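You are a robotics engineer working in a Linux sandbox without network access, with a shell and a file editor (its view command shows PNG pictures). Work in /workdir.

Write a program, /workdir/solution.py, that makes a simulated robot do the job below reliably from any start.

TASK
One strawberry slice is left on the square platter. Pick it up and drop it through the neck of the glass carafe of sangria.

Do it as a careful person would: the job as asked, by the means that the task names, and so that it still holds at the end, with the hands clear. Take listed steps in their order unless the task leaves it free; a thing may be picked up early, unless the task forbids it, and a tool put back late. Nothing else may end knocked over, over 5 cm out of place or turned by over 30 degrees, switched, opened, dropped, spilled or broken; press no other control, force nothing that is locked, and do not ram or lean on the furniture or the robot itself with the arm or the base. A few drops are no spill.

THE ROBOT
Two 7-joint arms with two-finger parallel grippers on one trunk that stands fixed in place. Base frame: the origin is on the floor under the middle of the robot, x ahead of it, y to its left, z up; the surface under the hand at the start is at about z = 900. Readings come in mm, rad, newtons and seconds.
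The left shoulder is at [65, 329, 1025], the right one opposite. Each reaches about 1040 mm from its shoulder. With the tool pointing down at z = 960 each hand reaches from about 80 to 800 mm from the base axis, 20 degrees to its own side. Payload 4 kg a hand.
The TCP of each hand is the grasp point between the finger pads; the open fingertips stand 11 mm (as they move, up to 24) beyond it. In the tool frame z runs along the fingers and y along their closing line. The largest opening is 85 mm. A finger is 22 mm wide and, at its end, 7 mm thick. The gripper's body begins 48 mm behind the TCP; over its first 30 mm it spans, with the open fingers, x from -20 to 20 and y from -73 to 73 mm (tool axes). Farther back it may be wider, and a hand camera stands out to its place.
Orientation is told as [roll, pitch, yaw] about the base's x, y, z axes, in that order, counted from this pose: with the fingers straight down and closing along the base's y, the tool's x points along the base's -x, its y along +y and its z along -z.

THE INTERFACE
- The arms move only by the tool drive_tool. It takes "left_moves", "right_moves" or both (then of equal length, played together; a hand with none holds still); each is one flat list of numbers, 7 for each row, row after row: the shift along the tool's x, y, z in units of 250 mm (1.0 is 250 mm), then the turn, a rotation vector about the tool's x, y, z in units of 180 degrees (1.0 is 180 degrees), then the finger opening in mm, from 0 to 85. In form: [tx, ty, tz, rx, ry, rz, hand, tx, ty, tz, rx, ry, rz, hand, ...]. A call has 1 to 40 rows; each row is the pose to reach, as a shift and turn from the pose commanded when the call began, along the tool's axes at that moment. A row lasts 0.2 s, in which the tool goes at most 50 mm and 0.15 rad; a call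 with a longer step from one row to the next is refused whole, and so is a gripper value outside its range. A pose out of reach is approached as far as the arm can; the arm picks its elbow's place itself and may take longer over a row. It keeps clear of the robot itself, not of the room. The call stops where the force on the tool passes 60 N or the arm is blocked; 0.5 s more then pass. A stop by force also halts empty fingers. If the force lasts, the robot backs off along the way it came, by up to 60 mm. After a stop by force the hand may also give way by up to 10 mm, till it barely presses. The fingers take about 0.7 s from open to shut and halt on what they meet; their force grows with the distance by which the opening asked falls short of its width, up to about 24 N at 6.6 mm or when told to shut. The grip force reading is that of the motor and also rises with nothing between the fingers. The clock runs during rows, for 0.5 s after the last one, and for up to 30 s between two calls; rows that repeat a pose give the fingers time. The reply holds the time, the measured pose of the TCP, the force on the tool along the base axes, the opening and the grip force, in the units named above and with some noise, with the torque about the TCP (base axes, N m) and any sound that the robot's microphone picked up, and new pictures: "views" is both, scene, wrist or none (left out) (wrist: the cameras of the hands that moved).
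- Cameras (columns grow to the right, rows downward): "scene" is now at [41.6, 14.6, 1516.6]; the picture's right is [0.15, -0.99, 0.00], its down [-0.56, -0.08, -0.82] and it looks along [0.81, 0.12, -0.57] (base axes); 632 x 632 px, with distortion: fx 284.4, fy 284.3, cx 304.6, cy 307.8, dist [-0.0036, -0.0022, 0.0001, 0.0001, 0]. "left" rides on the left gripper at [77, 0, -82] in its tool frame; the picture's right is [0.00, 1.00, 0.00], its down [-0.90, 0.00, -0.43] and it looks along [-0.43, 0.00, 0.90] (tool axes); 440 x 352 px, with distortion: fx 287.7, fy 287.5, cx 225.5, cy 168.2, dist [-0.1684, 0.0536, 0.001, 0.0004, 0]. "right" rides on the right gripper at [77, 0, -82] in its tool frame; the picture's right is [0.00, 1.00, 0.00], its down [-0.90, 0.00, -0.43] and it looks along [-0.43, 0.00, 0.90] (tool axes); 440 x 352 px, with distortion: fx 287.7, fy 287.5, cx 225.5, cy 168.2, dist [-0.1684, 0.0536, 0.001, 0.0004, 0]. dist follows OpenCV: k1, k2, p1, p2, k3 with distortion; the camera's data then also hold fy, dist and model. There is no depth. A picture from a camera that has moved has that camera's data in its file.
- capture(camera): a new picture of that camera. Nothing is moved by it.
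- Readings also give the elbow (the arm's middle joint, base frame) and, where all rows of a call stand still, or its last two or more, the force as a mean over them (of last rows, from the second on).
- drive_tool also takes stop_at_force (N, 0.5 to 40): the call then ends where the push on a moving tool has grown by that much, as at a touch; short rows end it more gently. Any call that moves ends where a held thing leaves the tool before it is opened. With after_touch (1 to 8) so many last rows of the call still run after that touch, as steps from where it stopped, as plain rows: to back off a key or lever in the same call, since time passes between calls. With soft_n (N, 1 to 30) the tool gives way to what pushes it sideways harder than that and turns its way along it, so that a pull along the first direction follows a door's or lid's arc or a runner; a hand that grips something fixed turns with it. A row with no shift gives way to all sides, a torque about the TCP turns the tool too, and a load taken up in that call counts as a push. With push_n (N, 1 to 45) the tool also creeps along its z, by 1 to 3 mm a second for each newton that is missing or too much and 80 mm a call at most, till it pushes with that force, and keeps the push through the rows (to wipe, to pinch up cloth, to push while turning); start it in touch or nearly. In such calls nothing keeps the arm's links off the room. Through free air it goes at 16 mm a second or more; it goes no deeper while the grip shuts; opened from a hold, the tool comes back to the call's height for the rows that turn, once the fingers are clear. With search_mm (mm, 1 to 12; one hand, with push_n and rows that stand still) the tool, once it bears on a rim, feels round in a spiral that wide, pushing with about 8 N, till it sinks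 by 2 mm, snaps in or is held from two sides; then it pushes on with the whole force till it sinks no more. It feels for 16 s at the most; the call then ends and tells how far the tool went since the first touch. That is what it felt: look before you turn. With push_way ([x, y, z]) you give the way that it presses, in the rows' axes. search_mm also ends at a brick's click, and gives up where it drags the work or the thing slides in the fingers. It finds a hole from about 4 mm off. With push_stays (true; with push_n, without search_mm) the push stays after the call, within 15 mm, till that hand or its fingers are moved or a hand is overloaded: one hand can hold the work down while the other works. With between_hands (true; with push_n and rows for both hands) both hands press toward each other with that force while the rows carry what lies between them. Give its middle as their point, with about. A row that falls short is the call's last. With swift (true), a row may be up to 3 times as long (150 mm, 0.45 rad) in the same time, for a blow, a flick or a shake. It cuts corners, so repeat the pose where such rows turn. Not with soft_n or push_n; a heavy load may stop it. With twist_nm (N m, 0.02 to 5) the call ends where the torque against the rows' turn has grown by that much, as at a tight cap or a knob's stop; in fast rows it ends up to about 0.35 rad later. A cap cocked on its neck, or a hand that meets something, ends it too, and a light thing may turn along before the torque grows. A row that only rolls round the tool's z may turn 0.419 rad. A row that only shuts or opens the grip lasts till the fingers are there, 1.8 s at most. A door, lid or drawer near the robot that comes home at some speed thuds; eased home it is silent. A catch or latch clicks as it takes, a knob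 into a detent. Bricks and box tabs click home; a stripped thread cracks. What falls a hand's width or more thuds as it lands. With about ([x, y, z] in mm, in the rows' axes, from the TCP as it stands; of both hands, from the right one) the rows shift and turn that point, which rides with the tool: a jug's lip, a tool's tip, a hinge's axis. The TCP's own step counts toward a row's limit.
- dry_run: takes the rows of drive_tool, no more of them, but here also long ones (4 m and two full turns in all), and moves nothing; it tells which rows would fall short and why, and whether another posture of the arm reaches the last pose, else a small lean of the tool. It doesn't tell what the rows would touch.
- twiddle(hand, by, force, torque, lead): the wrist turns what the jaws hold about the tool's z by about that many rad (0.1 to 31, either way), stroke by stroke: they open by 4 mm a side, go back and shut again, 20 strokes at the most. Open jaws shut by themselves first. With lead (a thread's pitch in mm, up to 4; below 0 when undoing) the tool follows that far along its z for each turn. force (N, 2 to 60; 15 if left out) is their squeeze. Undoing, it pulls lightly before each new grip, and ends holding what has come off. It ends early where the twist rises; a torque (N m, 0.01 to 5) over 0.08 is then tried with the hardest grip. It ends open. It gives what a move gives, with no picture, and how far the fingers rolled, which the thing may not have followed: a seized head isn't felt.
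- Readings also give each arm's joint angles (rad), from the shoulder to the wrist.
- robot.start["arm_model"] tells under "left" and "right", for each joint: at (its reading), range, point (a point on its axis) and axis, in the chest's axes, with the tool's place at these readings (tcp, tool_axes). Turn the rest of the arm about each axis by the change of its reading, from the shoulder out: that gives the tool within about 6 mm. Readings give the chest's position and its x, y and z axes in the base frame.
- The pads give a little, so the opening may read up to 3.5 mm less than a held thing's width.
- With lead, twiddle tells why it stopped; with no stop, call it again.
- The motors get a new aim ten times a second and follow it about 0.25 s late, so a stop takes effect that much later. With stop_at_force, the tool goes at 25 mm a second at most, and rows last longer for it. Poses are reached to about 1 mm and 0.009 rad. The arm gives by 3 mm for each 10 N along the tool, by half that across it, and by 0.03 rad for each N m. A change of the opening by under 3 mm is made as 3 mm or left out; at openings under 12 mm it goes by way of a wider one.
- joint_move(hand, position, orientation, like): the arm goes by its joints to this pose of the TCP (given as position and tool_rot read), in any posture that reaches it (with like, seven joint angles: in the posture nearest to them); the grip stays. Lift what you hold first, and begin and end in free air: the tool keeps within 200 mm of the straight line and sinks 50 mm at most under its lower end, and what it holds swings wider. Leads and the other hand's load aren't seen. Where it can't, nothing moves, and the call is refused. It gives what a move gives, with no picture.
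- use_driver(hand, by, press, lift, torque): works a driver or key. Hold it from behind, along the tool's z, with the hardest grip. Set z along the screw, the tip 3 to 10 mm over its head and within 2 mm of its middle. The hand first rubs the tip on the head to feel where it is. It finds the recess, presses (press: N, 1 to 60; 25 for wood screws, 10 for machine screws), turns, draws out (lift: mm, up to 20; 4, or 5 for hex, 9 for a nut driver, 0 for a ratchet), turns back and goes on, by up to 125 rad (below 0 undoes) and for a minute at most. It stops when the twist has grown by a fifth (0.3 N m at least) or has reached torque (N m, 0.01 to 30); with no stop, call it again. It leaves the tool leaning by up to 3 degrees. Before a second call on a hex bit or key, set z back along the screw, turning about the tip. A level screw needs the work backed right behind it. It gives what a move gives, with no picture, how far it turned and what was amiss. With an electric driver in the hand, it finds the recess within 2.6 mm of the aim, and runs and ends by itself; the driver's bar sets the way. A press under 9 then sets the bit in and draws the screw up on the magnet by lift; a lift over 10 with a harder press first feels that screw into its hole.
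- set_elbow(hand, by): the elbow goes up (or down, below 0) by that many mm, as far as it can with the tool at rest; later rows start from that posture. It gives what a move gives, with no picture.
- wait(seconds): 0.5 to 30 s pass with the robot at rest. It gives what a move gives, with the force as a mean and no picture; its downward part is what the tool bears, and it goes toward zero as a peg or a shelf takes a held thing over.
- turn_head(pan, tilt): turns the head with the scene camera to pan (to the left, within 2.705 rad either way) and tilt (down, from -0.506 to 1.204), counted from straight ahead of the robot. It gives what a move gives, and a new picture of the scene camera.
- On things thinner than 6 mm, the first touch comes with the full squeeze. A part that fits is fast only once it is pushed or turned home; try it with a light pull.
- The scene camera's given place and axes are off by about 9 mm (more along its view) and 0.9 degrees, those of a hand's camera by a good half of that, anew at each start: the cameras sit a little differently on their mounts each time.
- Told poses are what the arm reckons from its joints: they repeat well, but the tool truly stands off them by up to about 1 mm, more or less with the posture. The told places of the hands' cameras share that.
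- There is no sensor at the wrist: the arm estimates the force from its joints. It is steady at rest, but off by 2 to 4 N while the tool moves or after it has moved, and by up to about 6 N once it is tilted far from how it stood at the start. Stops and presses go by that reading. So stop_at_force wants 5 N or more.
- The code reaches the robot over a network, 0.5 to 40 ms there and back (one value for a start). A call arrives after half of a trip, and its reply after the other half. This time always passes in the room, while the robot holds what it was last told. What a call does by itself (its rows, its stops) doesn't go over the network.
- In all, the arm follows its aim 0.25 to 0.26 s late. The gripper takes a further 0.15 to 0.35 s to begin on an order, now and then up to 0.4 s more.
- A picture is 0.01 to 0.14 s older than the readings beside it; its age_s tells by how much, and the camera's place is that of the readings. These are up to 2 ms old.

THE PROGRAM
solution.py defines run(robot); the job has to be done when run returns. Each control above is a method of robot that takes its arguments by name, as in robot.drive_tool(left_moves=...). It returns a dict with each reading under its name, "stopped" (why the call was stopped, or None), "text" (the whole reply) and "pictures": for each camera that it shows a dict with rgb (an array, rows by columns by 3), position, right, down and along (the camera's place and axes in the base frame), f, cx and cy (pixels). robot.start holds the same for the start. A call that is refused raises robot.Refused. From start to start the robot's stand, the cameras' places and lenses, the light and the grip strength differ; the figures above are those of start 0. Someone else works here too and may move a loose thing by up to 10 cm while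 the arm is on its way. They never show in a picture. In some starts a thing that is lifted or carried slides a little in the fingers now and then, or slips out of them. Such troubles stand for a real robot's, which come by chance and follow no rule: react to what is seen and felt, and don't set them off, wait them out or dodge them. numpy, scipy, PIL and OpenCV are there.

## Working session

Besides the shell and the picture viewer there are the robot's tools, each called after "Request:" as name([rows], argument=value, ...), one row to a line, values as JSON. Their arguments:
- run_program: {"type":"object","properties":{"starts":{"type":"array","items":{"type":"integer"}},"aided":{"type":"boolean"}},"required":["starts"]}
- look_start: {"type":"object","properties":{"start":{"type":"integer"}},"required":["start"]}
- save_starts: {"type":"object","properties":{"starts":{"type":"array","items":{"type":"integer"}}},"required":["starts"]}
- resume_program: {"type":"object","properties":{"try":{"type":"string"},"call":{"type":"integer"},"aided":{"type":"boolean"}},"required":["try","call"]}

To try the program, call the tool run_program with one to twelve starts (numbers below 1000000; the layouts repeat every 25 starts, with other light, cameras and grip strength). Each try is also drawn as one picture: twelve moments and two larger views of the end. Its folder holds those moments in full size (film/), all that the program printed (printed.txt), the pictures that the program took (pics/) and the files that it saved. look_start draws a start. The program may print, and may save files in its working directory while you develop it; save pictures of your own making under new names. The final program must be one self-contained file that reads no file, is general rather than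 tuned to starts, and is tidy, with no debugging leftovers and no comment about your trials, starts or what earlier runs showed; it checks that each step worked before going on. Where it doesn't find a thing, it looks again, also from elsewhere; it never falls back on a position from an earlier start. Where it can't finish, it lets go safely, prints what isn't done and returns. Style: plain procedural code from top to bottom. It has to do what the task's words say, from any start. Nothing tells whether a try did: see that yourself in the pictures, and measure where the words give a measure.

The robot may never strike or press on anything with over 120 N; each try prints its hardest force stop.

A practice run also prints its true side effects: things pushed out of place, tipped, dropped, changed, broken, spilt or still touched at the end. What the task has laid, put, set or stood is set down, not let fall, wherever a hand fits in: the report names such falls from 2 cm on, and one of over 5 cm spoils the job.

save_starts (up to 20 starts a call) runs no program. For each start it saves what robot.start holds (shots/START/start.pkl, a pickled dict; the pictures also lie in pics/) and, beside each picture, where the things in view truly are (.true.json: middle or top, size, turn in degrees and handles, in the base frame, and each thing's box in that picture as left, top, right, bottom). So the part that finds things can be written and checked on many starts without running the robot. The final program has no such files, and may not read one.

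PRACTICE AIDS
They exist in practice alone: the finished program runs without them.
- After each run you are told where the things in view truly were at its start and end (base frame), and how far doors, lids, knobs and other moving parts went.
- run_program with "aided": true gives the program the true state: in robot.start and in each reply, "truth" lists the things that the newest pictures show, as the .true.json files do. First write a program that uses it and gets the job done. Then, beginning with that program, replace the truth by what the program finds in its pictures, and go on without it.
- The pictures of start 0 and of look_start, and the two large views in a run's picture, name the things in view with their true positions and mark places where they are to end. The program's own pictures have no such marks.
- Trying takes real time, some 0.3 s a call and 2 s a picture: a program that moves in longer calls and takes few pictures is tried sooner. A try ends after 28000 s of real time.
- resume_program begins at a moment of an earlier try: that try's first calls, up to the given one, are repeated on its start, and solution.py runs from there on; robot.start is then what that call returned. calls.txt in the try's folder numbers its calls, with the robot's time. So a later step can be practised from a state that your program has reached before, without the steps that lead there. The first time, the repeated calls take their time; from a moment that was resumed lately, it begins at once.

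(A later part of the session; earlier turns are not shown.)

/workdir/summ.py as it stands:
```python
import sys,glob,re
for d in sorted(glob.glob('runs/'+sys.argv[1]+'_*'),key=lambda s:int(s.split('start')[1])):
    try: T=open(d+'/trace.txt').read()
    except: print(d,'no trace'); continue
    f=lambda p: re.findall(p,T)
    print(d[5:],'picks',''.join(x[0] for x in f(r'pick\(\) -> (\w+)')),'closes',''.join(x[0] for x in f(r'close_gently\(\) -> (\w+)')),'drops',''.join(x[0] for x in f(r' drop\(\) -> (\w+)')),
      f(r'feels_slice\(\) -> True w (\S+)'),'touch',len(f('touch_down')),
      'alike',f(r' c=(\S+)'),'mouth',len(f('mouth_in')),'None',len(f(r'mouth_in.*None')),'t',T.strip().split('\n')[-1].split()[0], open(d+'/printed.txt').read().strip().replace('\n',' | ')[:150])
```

Request:
run_program(starts=[43,44,45,46,47,48,49,50,51,52,53,54], aided=true)

```text
start 43: the program ran to its end; ended at 240 s after 196 calls; force stops 0; side effects: none; picture: runs/027_start43/film.png
truly, at the start (base frame, mm): strawberry slice middle [420.0, -52.0, 911.0], turned -90.0 degrees; sangria carafe middle [660.0, -50.0, 1009.0], turned -90.0 degrees; red wine bottle middle [604.0, 270.0, 1049.0], turned -102.0 degrees; brandy cap middle [725.0, -324.0, 1126.0], turned -137.0 degrees; square platter middle [420.0, -50.0, 914.0], turned -90.0 degrees; wooden spoon middle [552.0, 550.0, 908.0], turned 92.0 degrees; brandy bottle middle [725.0, -324.0, 1017.0], turned -137.0 degrees; apple wedge middle [700.0, 510.0, 911.0], turned 0.0 degrees; orange slice middle [664.0, 567.0, 909.0], turned 75.0 degrees; garnish dish middle [700.0, 550.0, 916.0], turned -90.0 degrees
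truly, at the end (base frame, mm): strawberry slice middle [659.0, -51.0, 1050.0], turned -158.0 degrees; sangria carafe middle [660.0, -50.0, 1009.0], turned -90.0 degrees; strawberry slice middle [657.0, -49.0, 1043.0], turned 28.0 degrees; strawberry slice middle [665.0, -57.0, 1036.0], turned 118.0 degrees; orange slice middle [658.0, -40.0, 1029.0], turned -52.0 degrees; strawberry slice middle [662.0, -16.0, 1021.0], turned -87.0 degrees; apple wedge middle [693.0, -38.0, 1012.0], turned 46.0 degrees; red wine bottle middle [604.0, 270.0, 1049.0], turned -102.0 degrees; brandy cap middle [725.0, -324.0, 1126.0], turned -137.0 degrees; square platter middle [420.0, -50.0, 914.0], turned -90.0 degrees; brandy bottle middle [725.0, -324.0, 1017.0], turned -137.0 degrees; wooden spoon middle [552.0, 550.0, 908.0], turned 92.0 degrees; apple wedge middle [700.0, 510.0, 911.0], turned 0.0 degrees; orange slice middle [664.0, 567.0, 909.0], turned 75.0 degrees; garnish dish middle [700.0, 550.0, 916.0], turned -90.0 degrees; serving drawer middle [476.0, 15.0, 761.0], slid to 0.0 (shut 0.0, open 400.0)
truly, parts that move: serving drawer slides from 0 (shut) to 400 (open) mm: 0 at the start, 0 to 0 on the way, 0 at the end; corkscrew worm turns from 0 (shut) to 90 (open) degrees: -0 at the start, -0 to -0 on the way, -0 at the end
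inject 4 0.32
Done: the slice is in the carafe.

start 44: the program ran to its end; ended at 223 s after 195 calls; force stops 0; side effects: none; picture: runs/027_start44/film.png
truly, at the start (base frame, mm): strawberry slice middle [420.0, -2.0, 911.0], turned -90.0 degrees; sangria carafe middle [660.0, 0.0, 1009.0], turned -90.0 degrees; red wine bottle middle [604.0, 320.0, 1049.0], turned -102.0 degrees; brandy cap middle [725.0, -274.0, 1126.0], turned -137.0 degrees; brandy bottle middle [725.0, -274.0, 1017.0], turned -137.0 degrees; wooden spoon middle [552.0, 600.0, 908.0], turned 92.0 degrees; square platter middle [420.0, 0.0, 914.0], turned -90.0 degrees
truly, at the end (base frame, mm): strawberry slice middle [662.0, 6.0, 1050.0], turned -153.0 degrees; sangria carafe middle [660.0, 0.0, 1009.0], turned -90.0 degrees; strawberry slice middle [656.0, 2.0, 1043.0], turned 26.0 degrees; strawberry slice middle [665.0, -7.0, 1036.0], turned 117.0 degrees; orange slice middle [658.0, 10.0, 1029.0], turned -52.0 degrees; strawberry slice middle [662.0, 35.0, 1021.0], turned -87.0 degrees; apple wedge middle [693.0, 12.0, 1012.0], turned 46.0 degrees; red wine bottle middle [604.0, 320.0, 1049.0], turned -102.0 degrees; brandy cap middle [725.0, -274.0, 1126.0], turned -137.0 degrees; square platter middle [420.0, 0.0, 914.0], turned -90.0 degrees; brandy bottle middle [725.0, -274.0, 1017.0], turned -137.0 degrees; wooden spoon middle [552.0, 600.0, 908.0], turned 92.0 degrees
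truly, parts that move: serving drawer slides from 0 (shut) to 400 (open) mm: 0 at the start, 0 to 0 on the way, 0 at the end
inject 3 0.62
Done: the slice is in the carafe.

start 45: the program ran to its end; ended at 222 s after 167 calls; force stops 0; side effects: none; picture: runs/027_start45/film.png
truly, at the start (base frame, mm): strawberry slice middle [420.0, -52.0, 911.0], turned -90.0 degrees; sangria carafe middle [660.0, -50.0, 1009.0], turned -90.0 degrees; red wine bottle middle [604.0, 270.0, 1049.0], turned -102.0 degrees; brandy cap middle [725.0, -324.0, 1126.0], turned -137.0 degrees; square platter middle [420.0, -50.0, 914.0], turned -90.0 degrees; wooden spoon middle [552.0, 550.0, 908.0], turned 92.0 degrees; brandy bottle middle [725.0, -324.0, 1017.0], turned -137.0 degrees; apple wedge middle [700.0, 510.0, 911.0], turned 0.0 degrees; orange slice middle [664.0, 567.0, 909.0], turned 75.0 degrees; garnish dish middle [700.0, 550.0, 916.0], turned -90.0 degrees
truly, at the end (base frame, mm): strawberry slice middle [562.0, -51.0, 914.0], turned 169.0 degrees; sangria carafe middle [660.0, -50.0, 1009.0], turned -90.0 degrees; red wine bottle middle [604.0, 270.0, 1049.0], turned -102.0 degrees; brandy cap middle [725.0, -324.0, 1126.0], turned -137.0 degrees; brandy bottle middle [725.0, -324.0, 1017.0], turned -137.0 degrees; wooden spoon middle [552.0, 550.0, 908.0], turned 92.0 degrees; square platter middle [420.0, -50.0, 914.0], turned -90.0 degrees; apple wedge middle [700.0, 510.0, 911.0], turned 0.0 degrees; orange slice middle [664.0, 567.0, 909.0], turned 75.0 degrees; garnish dish middle [700.0, 550.0, 916.0], turned -90.0 degrees
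truly, parts that move: serving drawer slides from 0 (shut) to 400 (open) mm: 0 at the start, 0 to 0 on the way, 0 at the end
inject 4 0.61
Not done: the slice was not seen to go into the carafe, as no slice that can be picked up is in sight.

start 46: the program ran to its end; ended at 245 s after 205 calls; force stops 0; side effects: none; picture: runs/027_start46/film.png
truly, at the start (base frame, mm): strawberry slice middle [420.0, -2.0, 911.0], turned -90.0 degrees; sangria carafe middle [660.0, 0.0, 1009.0], turned -90.0 degrees; red wine bottle middle [604.0, 320.0, 1049.0], turned -102.0 degrees; brandy cap middle [725.0, -274.0, 1126.0], turned -137.0 degrees; brandy bottle middle [725.0, -274.0, 1017.0], turned -137.0 degrees; wooden spoon middle [552.0, 600.0, 908.0], turned 92.0 degrees; square platter middle [420.0, 0.0, 914.0], turned -90.0 degrees
truly, at the end (base frame, mm): strawberry slice middle [697.0, 16.0, 1026.0], turned 163.0 degrees; sangria carafe middle [660.0, 0.0, 1009.0], turned -90.0 degrees; strawberry slice middle [665.0, -7.0, 1036.0], turned 117.0 degrees; orange slice middle [659.0, 10.0, 1028.0], turned -52.0 degrees; red wine bottle middle [604.0, 320.0, 1049.0], turned -102.0 degrees; brandy cap middle [725.0, -274.0, 1126.0], turned -137.0 degrees; square platter middle [420.0, 0.0, 914.0], turned -90.0 degrees; brandy bottle middle [725.0, -274.0, 1017.0], turned -137.0 degrees; wooden spoon middle [552.0, 600.0, 908.0], turned 92.0 degrees
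truly, parts that move: serving drawer slides from 0 (shut) to 400 (open) mm: 0 at the start, 0 to 0 on the way, 0 at the end
inject 3 0.39
Done: the slice is in the carafe.

start 47: the program ran to its end; ended at 192 s after 170 calls; force stops 0; side effects: none; picture: runs/027_start47/film.png
truly, at the start (base frame, mm): strawberry slice middle [420.0, -52.0, 911.0], turned -90.0 degrees; sangria carafe middle [660.0, -50.0, 1009.0], turned -90.0 degrees; red wine bottle middle [604.0, 270.0, 1049.0], turned -102.0 degrees; brandy cap middle [725.0, -324.0, 1126.0], turned -137.0 degrees; square platter middle [420.0, -50.0, 914.0], turned -90.0 degrees; wooden spoon middle [552.0, 550.0, 908.0], turned 92.0 degrees; brandy bottle middle [725.0, -324.0, 1017.0], turned -137.0 degrees; apple wedge middle [700.0, 510.0, 911.0], turned 0.0 degrees; orange slice middle [664.0, 567.0, 909.0], turned 75.0 degrees; garnish dish middle [700.0, 550.0, 916.0], turned -90.0 degrees
truly, at the end (base frame, mm): strawberry slice middle [663.0, -43.0, 1050.0], turned 27.0 degrees; sangria carafe middle [660.0, -50.0, 1009.0], turned -90.0 degrees; strawberry slice middle [657.0, -48.0, 1043.0], turned 27.0 degrees; strawberry slice middle [665.0, -56.0, 1036.0], turned 118.0 degrees; orange slice middle [658.0, -40.0, 1029.0], turned -52.0 degrees; apple wedge middle [693.0, -38.0, 1012.0], turned 46.0 degrees; red wine bottle middle [604.0, 270.0, 1049.0], turned -102.0 degrees; brandy cap middle [725.0, -324.0, 1126.0], turned -137.0 degrees; square platter middle [420.0, -50.0, 914.0], turned -90.0 degrees; brandy bottle middle [725.0, -324.0, 1017.0], turned -137.0 degrees; wooden spoon middle [552.0, 550.0, 908.0], turned 92.0 degrees; apple wedge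 middle [700.0, 510.0, 911.0], turned 0.0 degrees; orange slice middle [664.0, 567.0, 909.0], turned 75.0 degrees; serving drawer middle [476.0, 15.0, 761.0], slid to 0.0 (shut 0.0, open 400.0); garnish dish middle [700.0, 550.0, 916.0], turned -90.0 degrees
truly, parts that move: serving drawer slides from 0 (shut) to 400 (open) mm: 0 at the start, 0 to 0 on the way, 0 at the end; corkscrew worm turns from 0 (shut) to 90 (open) degrees: -0 at the start, -0 to -0 on the way, -0 at the end
inject 3 0.95
Done: the slice is in the carafe.

start 48: the program ran to its end; ended at 746 s after 669 calls; force stops 0; side effects: none; picture: runs/027_start48/film.png
truly, at the start (base frame, mm): strawberry slice middle [420.0, -2.0, 911.0], turned -90.0 degrees; sangria carafe middle [660.0, 0.0, 1009.0], turned -90.0 degrees; red wine bottle middle [604.0, 320.0, 1049.0], turned -102.0 degrees; brandy cap middle [725.0, -274.0, 1126.0], turned -137.0 degrees; brandy bottle middle [725.0, -274.0, 1017.0], turned -137.0 degrees; wooden spoon middle [552.0, 600.0, 908.0], turned 92.0 degrees; square platter middle [420.0, 0.0, 914.0], turned -90.0 degrees
truly, at the end (base frame, mm): strawberry slice middle [571.0, -113.0, 903.0], turned 163.0 degrees; sangria carafe middle [660.0, 0.0, 1009.0], turned -90.0 degrees; brandy cap middle [725.0, -274.0, 1126.0], turned -137.0 degrees; red wine bottle middle [604.0, 320.0, 1049.0], turned -102.0 degrees; brandy bottle middle [725.0, -274.0, 1017.0], turned -137.0 degrees; wooden spoon middle [552.0, 600.0, 908.0], turned 92.0 degrees; square platter middle [424.0, -2.0, 914.0], turned -88.0 degrees; measuring cup middle [864.0, -318.0, 954.0], turned -107.0 degrees
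truly, parts that move: serving drawer slides from 0 (shut) to 400 (open) mm: 0 at the start, 0 to 0 on the way, 0 at the end
inject 4 0.83
Not done: the slice was not seen to go into the carafe, as no slice that can be picked up is in sight.

start 49: the program ran to its end; ended at 262 s after 231 calls; force stops 0; side effects: none; picture: runs/027_start49/film.png
truly, at the start (base frame, mm): strawberry slice middle [420.0, -2.0, 911.0], turned -90.0 degrees; sangria carafe middle [660.0, 0.0, 1009.0], turned -90.0 degrees; red wine bottle middle [604.0, 320.0, 1049.0], turned -102.0 degrees; brandy cap middle [725.0, -274.0, 1126.0], turned -137.0 degrees; brandy bottle middle [725.0, -274.0, 1017.0], turned -137.0 degrees; wooden spoon middle [552.0, 600.0, 908.0], turned 92.0 degrees; square platter middle [420.0, 0.0, 914.0], turned -90.0 degrees
truly, at the end (base frame, mm): strawberry slice middle [665.0, 5.0, 1050.0], turned 29.0 degrees; sangria carafe middle [660.0, 0.0, 1009.0], turned -90.0 degrees; strawberry slice middle [658.0, 2.0, 1043.0], turned 27.0 degrees; strawberry slice middle [665.0, -7.0, 1036.0], turned 117.0 degrees; orange slice middle [658.0, 10.0, 1029.0], turned -52.0 degrees; strawberry slice middle [662.0, 34.0, 1021.0], turned -87.0 degrees; apple wedge middle [693.0, 12.0, 1012.0], turned 46.0 degrees; red wine bottle middle [604.0, 320.0, 1049.0], turned -102.0 degrees; brandy cap middle [725.0, -274.0, 1126.0], turned -137.0 degrees; square platter middle [420.0, 0.0, 914.0], turned -90.0 degrees; brandy bottle middle [725.0, -274.0, 1017.0], turned -137.0 degrees; wooden spoon middle [552.0, 600.0, 908.0], turned 92.0 degrees
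truly, parts that move: serving drawer slides from 0 (shut) to 400 (open) mm: 0 at the start, 0 to 0 on the way, 0 at the end; corkscrew worm turns from 0 (shut) to 90 (open) degrees: -0 at the start, -0 to -0 on the way, -0 at the end; corkscrew lever turns from 0 (shut) to 130 (open) degrees: 0 at the start, 0 to 0 on the way, 0 at the end
inject 4 0.14
Done: the slice is in the carafe.

start 50: the program ran to its end; ended at 234 s after 205 calls; force stops 0; side effects: none; picture: runs/027_start50/film.png
truly, at the start (base frame, mm): strawberry slice middle [420.0, 48.0, 911.0], turned -90.0 degrees; sangria carafe middle [660.0, 50.0, 1009.0], turned -90.0 degrees; red wine bottle middle [604.0, 370.0, 1049.0], turned -102.0 degrees; square platter middle [420.0, 50.0, 914.0], turned -90.0 degrees; brandy cap middle [725.0, -224.0, 1126.0], turned -137.0 degrees; brandy bottle middle [725.0, -224.0, 1017.0], turned -137.0 degrees; wooden spoon middle [552.0, 650.0, 908.0], turned 92.0 degrees; serving drawer middle [476.0, 115.0, 761.0], slid to 0.0 (shut 0.0, open 400.0)
truly, at the end (base frame, mm): strawberry slice middle [667.0, 56.0, 1050.0], turned -147.0 degrees; sangria carafe middle [660.0, 50.0, 1009.0], turned -90.0 degrees; strawberry slice middle [656.0, 52.0, 1043.0], turned 28.0 degrees; strawberry slice middle [665.0, 43.0, 1036.0], turned 117.0 degrees; orange slice middle [658.0, 60.0, 1029.0], turned -52.0 degrees; strawberry slice middle [662.0, 85.0, 1021.0], turned -87.0 degrees; apple wedge middle [693.0, 62.0, 1012.0], turned 46.0 degrees; red wine bottle middle [604.0, 370.0, 1049.0], turned -102.0 degrees; brandy cap middle [725.0, -224.0, 1126.0], turned -137.0 degrees; square platter middle [420.0, 50.0, 914.0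], turned -90.0 degrees; brandy bottle middle [725.0, -224.0, 1017.0], turned -137.0 degrees; wooden spoon middle [552.0, 650.0, 908.0], turned 92.0 degrees; serving drawer middle [476.0, 115.0, 761.0], slid to 0.0 (shut 0.0, open 400.0)
truly, parts that move: serving drawer slides from 0 (shut) to 400 (open) mm: 0 at the start, 0 to 0 on the way, 0 at the end
inject 3 0.22
Done: the slice is in the carafe.

start 51: the program ran to its end; ended at 207 s after 185 calls; force stops 0; side effects: none; picture: runs/027_start51/film.png
truly, at the start (base frame, mm): strawberry slice middle [420.0, -52.0, 911.0], turned -90.0 degrees; sangria carafe middle [660.0, -50.0, 1009.0], turned -90.0 degrees; red wine bottle middle [604.0, 270.0, 1049.0], turned -102.0 degrees; brandy cap middle [725.0, -324.0, 1126.0], turned -137.0 degrees; square platter middle [420.0, -50.0, 914.0], turned -90.0 degrees; wooden spoon middle [552.0, 550.0, 908.0], turned 92.0 degrees; brandy bottle middle [725.0, -324.0, 1017.0], turned -137.0 degrees; apple wedge middle [700.0, 510.0, 911.0], turned 0.0 degrees; orange slice middle [664.0, 567.0, 909.0], turned 75.0 degrees; garnish dish middle [700.0, 550.0, 916.0], turned -90.0 degrees
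truly, at the end (base frame, mm): strawberry slice middle [666.0, -43.0, 1050.0], turned 27.0 degrees; sangria carafe middle [660.0, -50.0, 1009.0], turned -90.0 degrees; strawberry slice middle [656.0, -48.0, 1043.0], turned 28.0 degrees; strawberry slice middle [665.0, -57.0, 1036.0], turned 118.0 degrees; orange slice middle [658.0, -40.0, 1028.0], turned -52.0 degrees; apple wedge middle [693.0, -38.0, 1012.0], turned 46.0 degrees; red wine bottle middle [604.0, 270.0, 1049.0], turned -102.0 degrees; brandy cap middle [725.0, -324.0, 1126.0], turned -137.0 degrees; square platter middle [420.0, -50.0, 914.0], turned -90.0 degrees; brandy bottle middle [725.0, -324.0, 1017.0], turned -137.0 degrees; wooden spoon middle [552.0, 550.0, 908.0], turned 92.0 degrees; apple wedge middle [700.0, 510.0, 911.0], turned 0.0 degrees; orange slice middle [664.0, 567.0, 909.0], turned 75.0 degrees; garnish dish middle [700.0, 550.0, 916.0], turned -90.0 degrees; serving drawer middle [476.0, 15.0, 761.0], slid to 0.0 (shut 0.0, open 400.0)
truly, parts that move: serving drawer slides from 0 (shut) to 400 (open) mm: 0 at the start, 0 to 0 on the way, 0 at the end; corkscrew worm turns from 0 (shut) to 90 (open) degrees: -0 at the start, -0 to -0 on the way, -0 at the end
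inject 3 0.74
Done: the slice is in the carafe.

start 52: the program ran to its end; ended at 236 s after 201 calls; force stops 0; side effects: none; picture: runs/027_start52/film.png
truly, at the start (base frame, mm): strawberry slice middle [420.0, -2.0, 911.0], turned -90.0 degrees; sangria carafe middle [660.0, 0.0, 1009.0], turned -90.0 degrees; red wine bottle middle [604.0, 320.0, 1049.0], turned -102.0 degrees; brandy cap middle [725.0, -274.0, 1126.0], turned -137.0 degrees; brandy bottle middle [725.0, -274.0, 1017.0], turned -137.0 degrees; wooden spoon middle [552.0, 600.0, 908.0], turned 92.0 degrees; square platter middle [420.0, 0.0, 914.0], turned -90.0 degrees
truly, at the end (base frame, mm): strawberry slice middle [666.0, 1.0, 1051.0], turned -139.0 degrees; sangria carafe middle [660.0, 0.0, 1009.0], turned -90.0 degrees; strawberry slice middle [657.0, 2.0, 1043.0], turned 26.0 degrees; strawberry slice middle [665.0, -6.0, 1036.0], turned 117.0 degrees; orange slice middle [658.0, 10.0, 1029.0], turned -52.0 degrees; strawberry slice middle [662.0, 35.0, 1021.0], turned -87.0 degrees; red wine bottle middle [604.0, 320.0, 1049.0], turned -102.0 degrees; brandy cap middle [725.0, -274.0, 1126.0], turned -137.0 degrees; square platter middle [420.0, 0.0, 914.0], turned -90.0 degrees; brandy bottle middle [725.0, -274.0, 1017.0], turned -137.0 degrees; wooden spoon middle [552.0, 600.0, 908.0], turned 92.0 degrees
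truly, parts that move: serving drawer slides from 0 (shut) to 400 (open) mm: 0 at the start, 0 to 0 on the way, 0 at the end
inject 4 0.5
Done: the slice is in the carafe.

start 53: the program ran to its end; ended at 215 s after 190 calls; force stops 0; side effects: none; picture: runs/027_start53/film.png
truly, at the start (base frame, mm): strawberry slice middle [420.0, 48.0, 911.0], turned -90.0 degrees; sangria carafe middle [660.0, 50.0, 1009.0], turned -90.0 degrees; red wine bottle middle [604.0, 370.0, 1049.0], turned -102.0 degrees; square platter middle [420.0, 50.0, 914.0], turned -90.0 degrees; brandy cap middle [725.0, -224.0, 1126.0], turned -137.0 degrees; brandy bottle middle [725.0, -224.0, 1017.0], turned -137.0 degrees; wooden spoon middle [552.0, 650.0, 908.0], turned 92.0 degrees; serving drawer middle [476.0, 115.0, 761.0], slid to 0.0 (shut 0.0, open 400.0)
truly, at the end (base frame, mm): strawberry slice middle [668.0, 55.0, 1050.0], turned -149.0 degrees; sangria carafe middle [660.0, 50.0, 1009.0], turned -90.0 degrees; strawberry slice middle [656.0, 51.0, 1043.0], turned 29.0 degrees; strawberry slice middle [665.0, 43.0, 1036.0], turned 117.0 degrees; orange slice middle [659.0, 60.0, 1029.0], turned -52.0 degrees; strawberry slice middle [662.0, 85.0, 1021.0], turned -87.0 degrees; red wine bottle middle [604.0, 370.0, 1049.0], turned -102.0 degrees; brandy cap middle [725.0, -224.0, 1126.0], turned -137.0 degrees; square platter middle [420.0, 50.0, 914.0], turned -90.0 degrees; brandy bottle middle [725.0, -224.0, 1017.0], turned -137.0 degrees; wooden spoon middle [552.0, 650.0, 908.0], turned 92.0 degrees; serving drawer middle [476.0, 115.0, 761.0], slid to 0.0 (shut 0.0, open 400.0)
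truly, parts that move: serving drawer slides from 0 (shut) to 400 (open) mm: 0 at the start, 0 to 0 on the way, 0 at the end
inject 3 0.82
Done: the slice is in the carafe.

start 54: the program ran to its end; ended at 236 s after 200 calls; force stops 0; side effects: none; picture: runs/027_start54/film.png
truly, at the start (base frame, mm): strawberry slice middle [420.0, -52.0, 911.0], turned -90.0 degrees; sangria carafe middle [660.0, -50.0, 1009.0], turned -90.0 degrees; red wine bottle middle [604.0, 270.0, 1049.0], turned -102.0 degrees; brandy cap middle [725.0, -324.0, 1126.0], turned -137.0 degrees; square platter middle [420.0, -50.0, 914.0], turned -90.0 degrees; wooden spoon middle [552.0, 550.0, 908.0], turned 92.0 degrees; brandy bottle middle [725.0, -324.0, 1017.0], turned -137.0 degrees; apple wedge middle [700.0, 510.0, 911.0], turned 0.0 degrees; orange slice middle [664.0, 567.0, 909.0], turned 75.0 degrees; garnish dish middle [700.0, 550.0, 916.0], turned -90.0 degrees
truly, at the end (base frame, mm): strawberry slice middle [666.0, -45.0, 1050.0], turned 27.0 degrees; sangria carafe middle [660.0, -50.0, 1009.0], turned -90.0 degrees; strawberry slice middle [657.0, -48.0, 1043.0], turned 27.0 degrees; strawberry slice middle [665.0, -57.0, 1036.0], turned 117.0 degrees; orange slice middle [658.0, -40.0, 1029.0], turned -52.0 degrees; strawberry slice middle [662.0, -16.0, 1021.0], turned -87.0 degrees; apple wedge middle [693.0, -38.0, 1012.0], turned 46.0 degrees; red wine bottle middle [604.0, 270.0, 1049.0], turned -102.0 degrees; brandy cap middle [725.0, -324.0, 1126.0], turned -137.0 degrees; square platter middle [420.0, -50.0, 914.0], turned -90.0 degrees; brandy bottle middle [725.0, -324.0, 1017.0], turned -137.0 degrees; wooden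 spoon middle [552.0, 550.0, 908.0], turned 92.0 degrees; apple wedge middle [700.0, 510.0, 911.0], turned 0.0 degrees; orange slice middle [664.0, 567.0, 909.0], turned 75.0 degrees; garnish dish middle [700.0, 550.0, 916.0], turned -90.0 degrees; serving drawer middle [476.0, 15.0, 761.0], slid to 0.0 (shut 0.0, open 400.0)
truly, parts that move: serving drawer slides from 0 (shut) to 400 (open) mm: 0 at the start, 0 to 0 on the way, 0 at the end
inject 3 0.41
Done: the slice is in the carafe.
```

```bash
cd /workdir && python3 summ.py 027
```

```text
027_start43 picks TT closes TT drops FT ['22.58', '21.75'] touch 3 alike ['-0.19', '0.68', '-0.20'] mouth 7 None 0 t 240.1 inject 4 0.32 | Done: the slice is in the carafe.
027_start44 picks TT closes TT drops FT ['23.03', '23.28'] touch 2 alike ['0.76', '0.36'] mouth 3 None 0 t 222.5 inject 3 0.62 | Done: the slice is in the carafe.
027_start45 picks TFFFF closes T drops F ['22.57'] touch 1 alike ['-0.17'] mouth 7 None 0 t 221.5 inject 4 0.61 | Not done: the slice was not seen to go into the carafe, as no slice that can be picked up is in sight.
027_start46 picks TT closes TT drops FT ['23.18', '23.49'] touch 2 alike ['0.83', '-0.31'] mouth 3 None 0 t 244.6 inject 3 0.39 | Done: the slice is in the carafe.
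027_start47 picks TT closes TT drops FT ['23.39', '22.30'] touch 2 alike ['0.97', '0.08'] mouth 3 None 0 t 192.4 inject 3 0.95 | Done: the slice is in the carafe.
027_start48 picks TFFFF closes TTTFF drops F ['22.78', '22.79', '21.78'] touch 5 alike ['-0.20'] mouth 7 None 0 t 745.9 inject 4 0.83 | Not done: the slice was not seen to go into the carafe, as no slice that can be picked up is in sight.
027_start49 picks TT closes TT drops FT ['23.21', '21.23'] touch 3 alike ['-0.37', '0.77', '0.41'] mouth 7 None 0 t 261.7 inject 4 0.14 | Done: the slice is in the carafe.
027_start50 picks TT closes TT drops FT ['23.37', '22.38'] touch 2 alike ['0.80', '0.18'] mouth 3 None 0 t 234.2 inject 3 0.22 | Done: the slice is in the carafe.
027_start51 picks TT closes TT drops FT ['22.45', '22.56'] touch 2 alike ['0.97', '0.08'] mouth 3 None 0 t 206.8 inject 3 0.74 | Done: the slice is in the carafe.
027_start52 picks TT closes TT drops FT ['22.54', '22.74'] touch 3 alike ['-0.30', '0.61', '0.26'] mouth 7 None 0 t 235.6 inject 4 0.5 | Done: the slice is in the carafe.
027_start53 picks TT closes TT drops FT ['23.07', '23.59'] touch 2 alike ['0.86', '0.23'] mouth 3 None 0 t 214.8 inject 3 0.82 | Done: the slice is in the carafe.
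027_start54 picks TT closes TT drops FT ['23.14', '23.05'] touch 2 alike ['0.95', '0.47'] mouth 3 None 0 t 235.9 inject 3 0.41 | Done: the slice is in the carafe.
```

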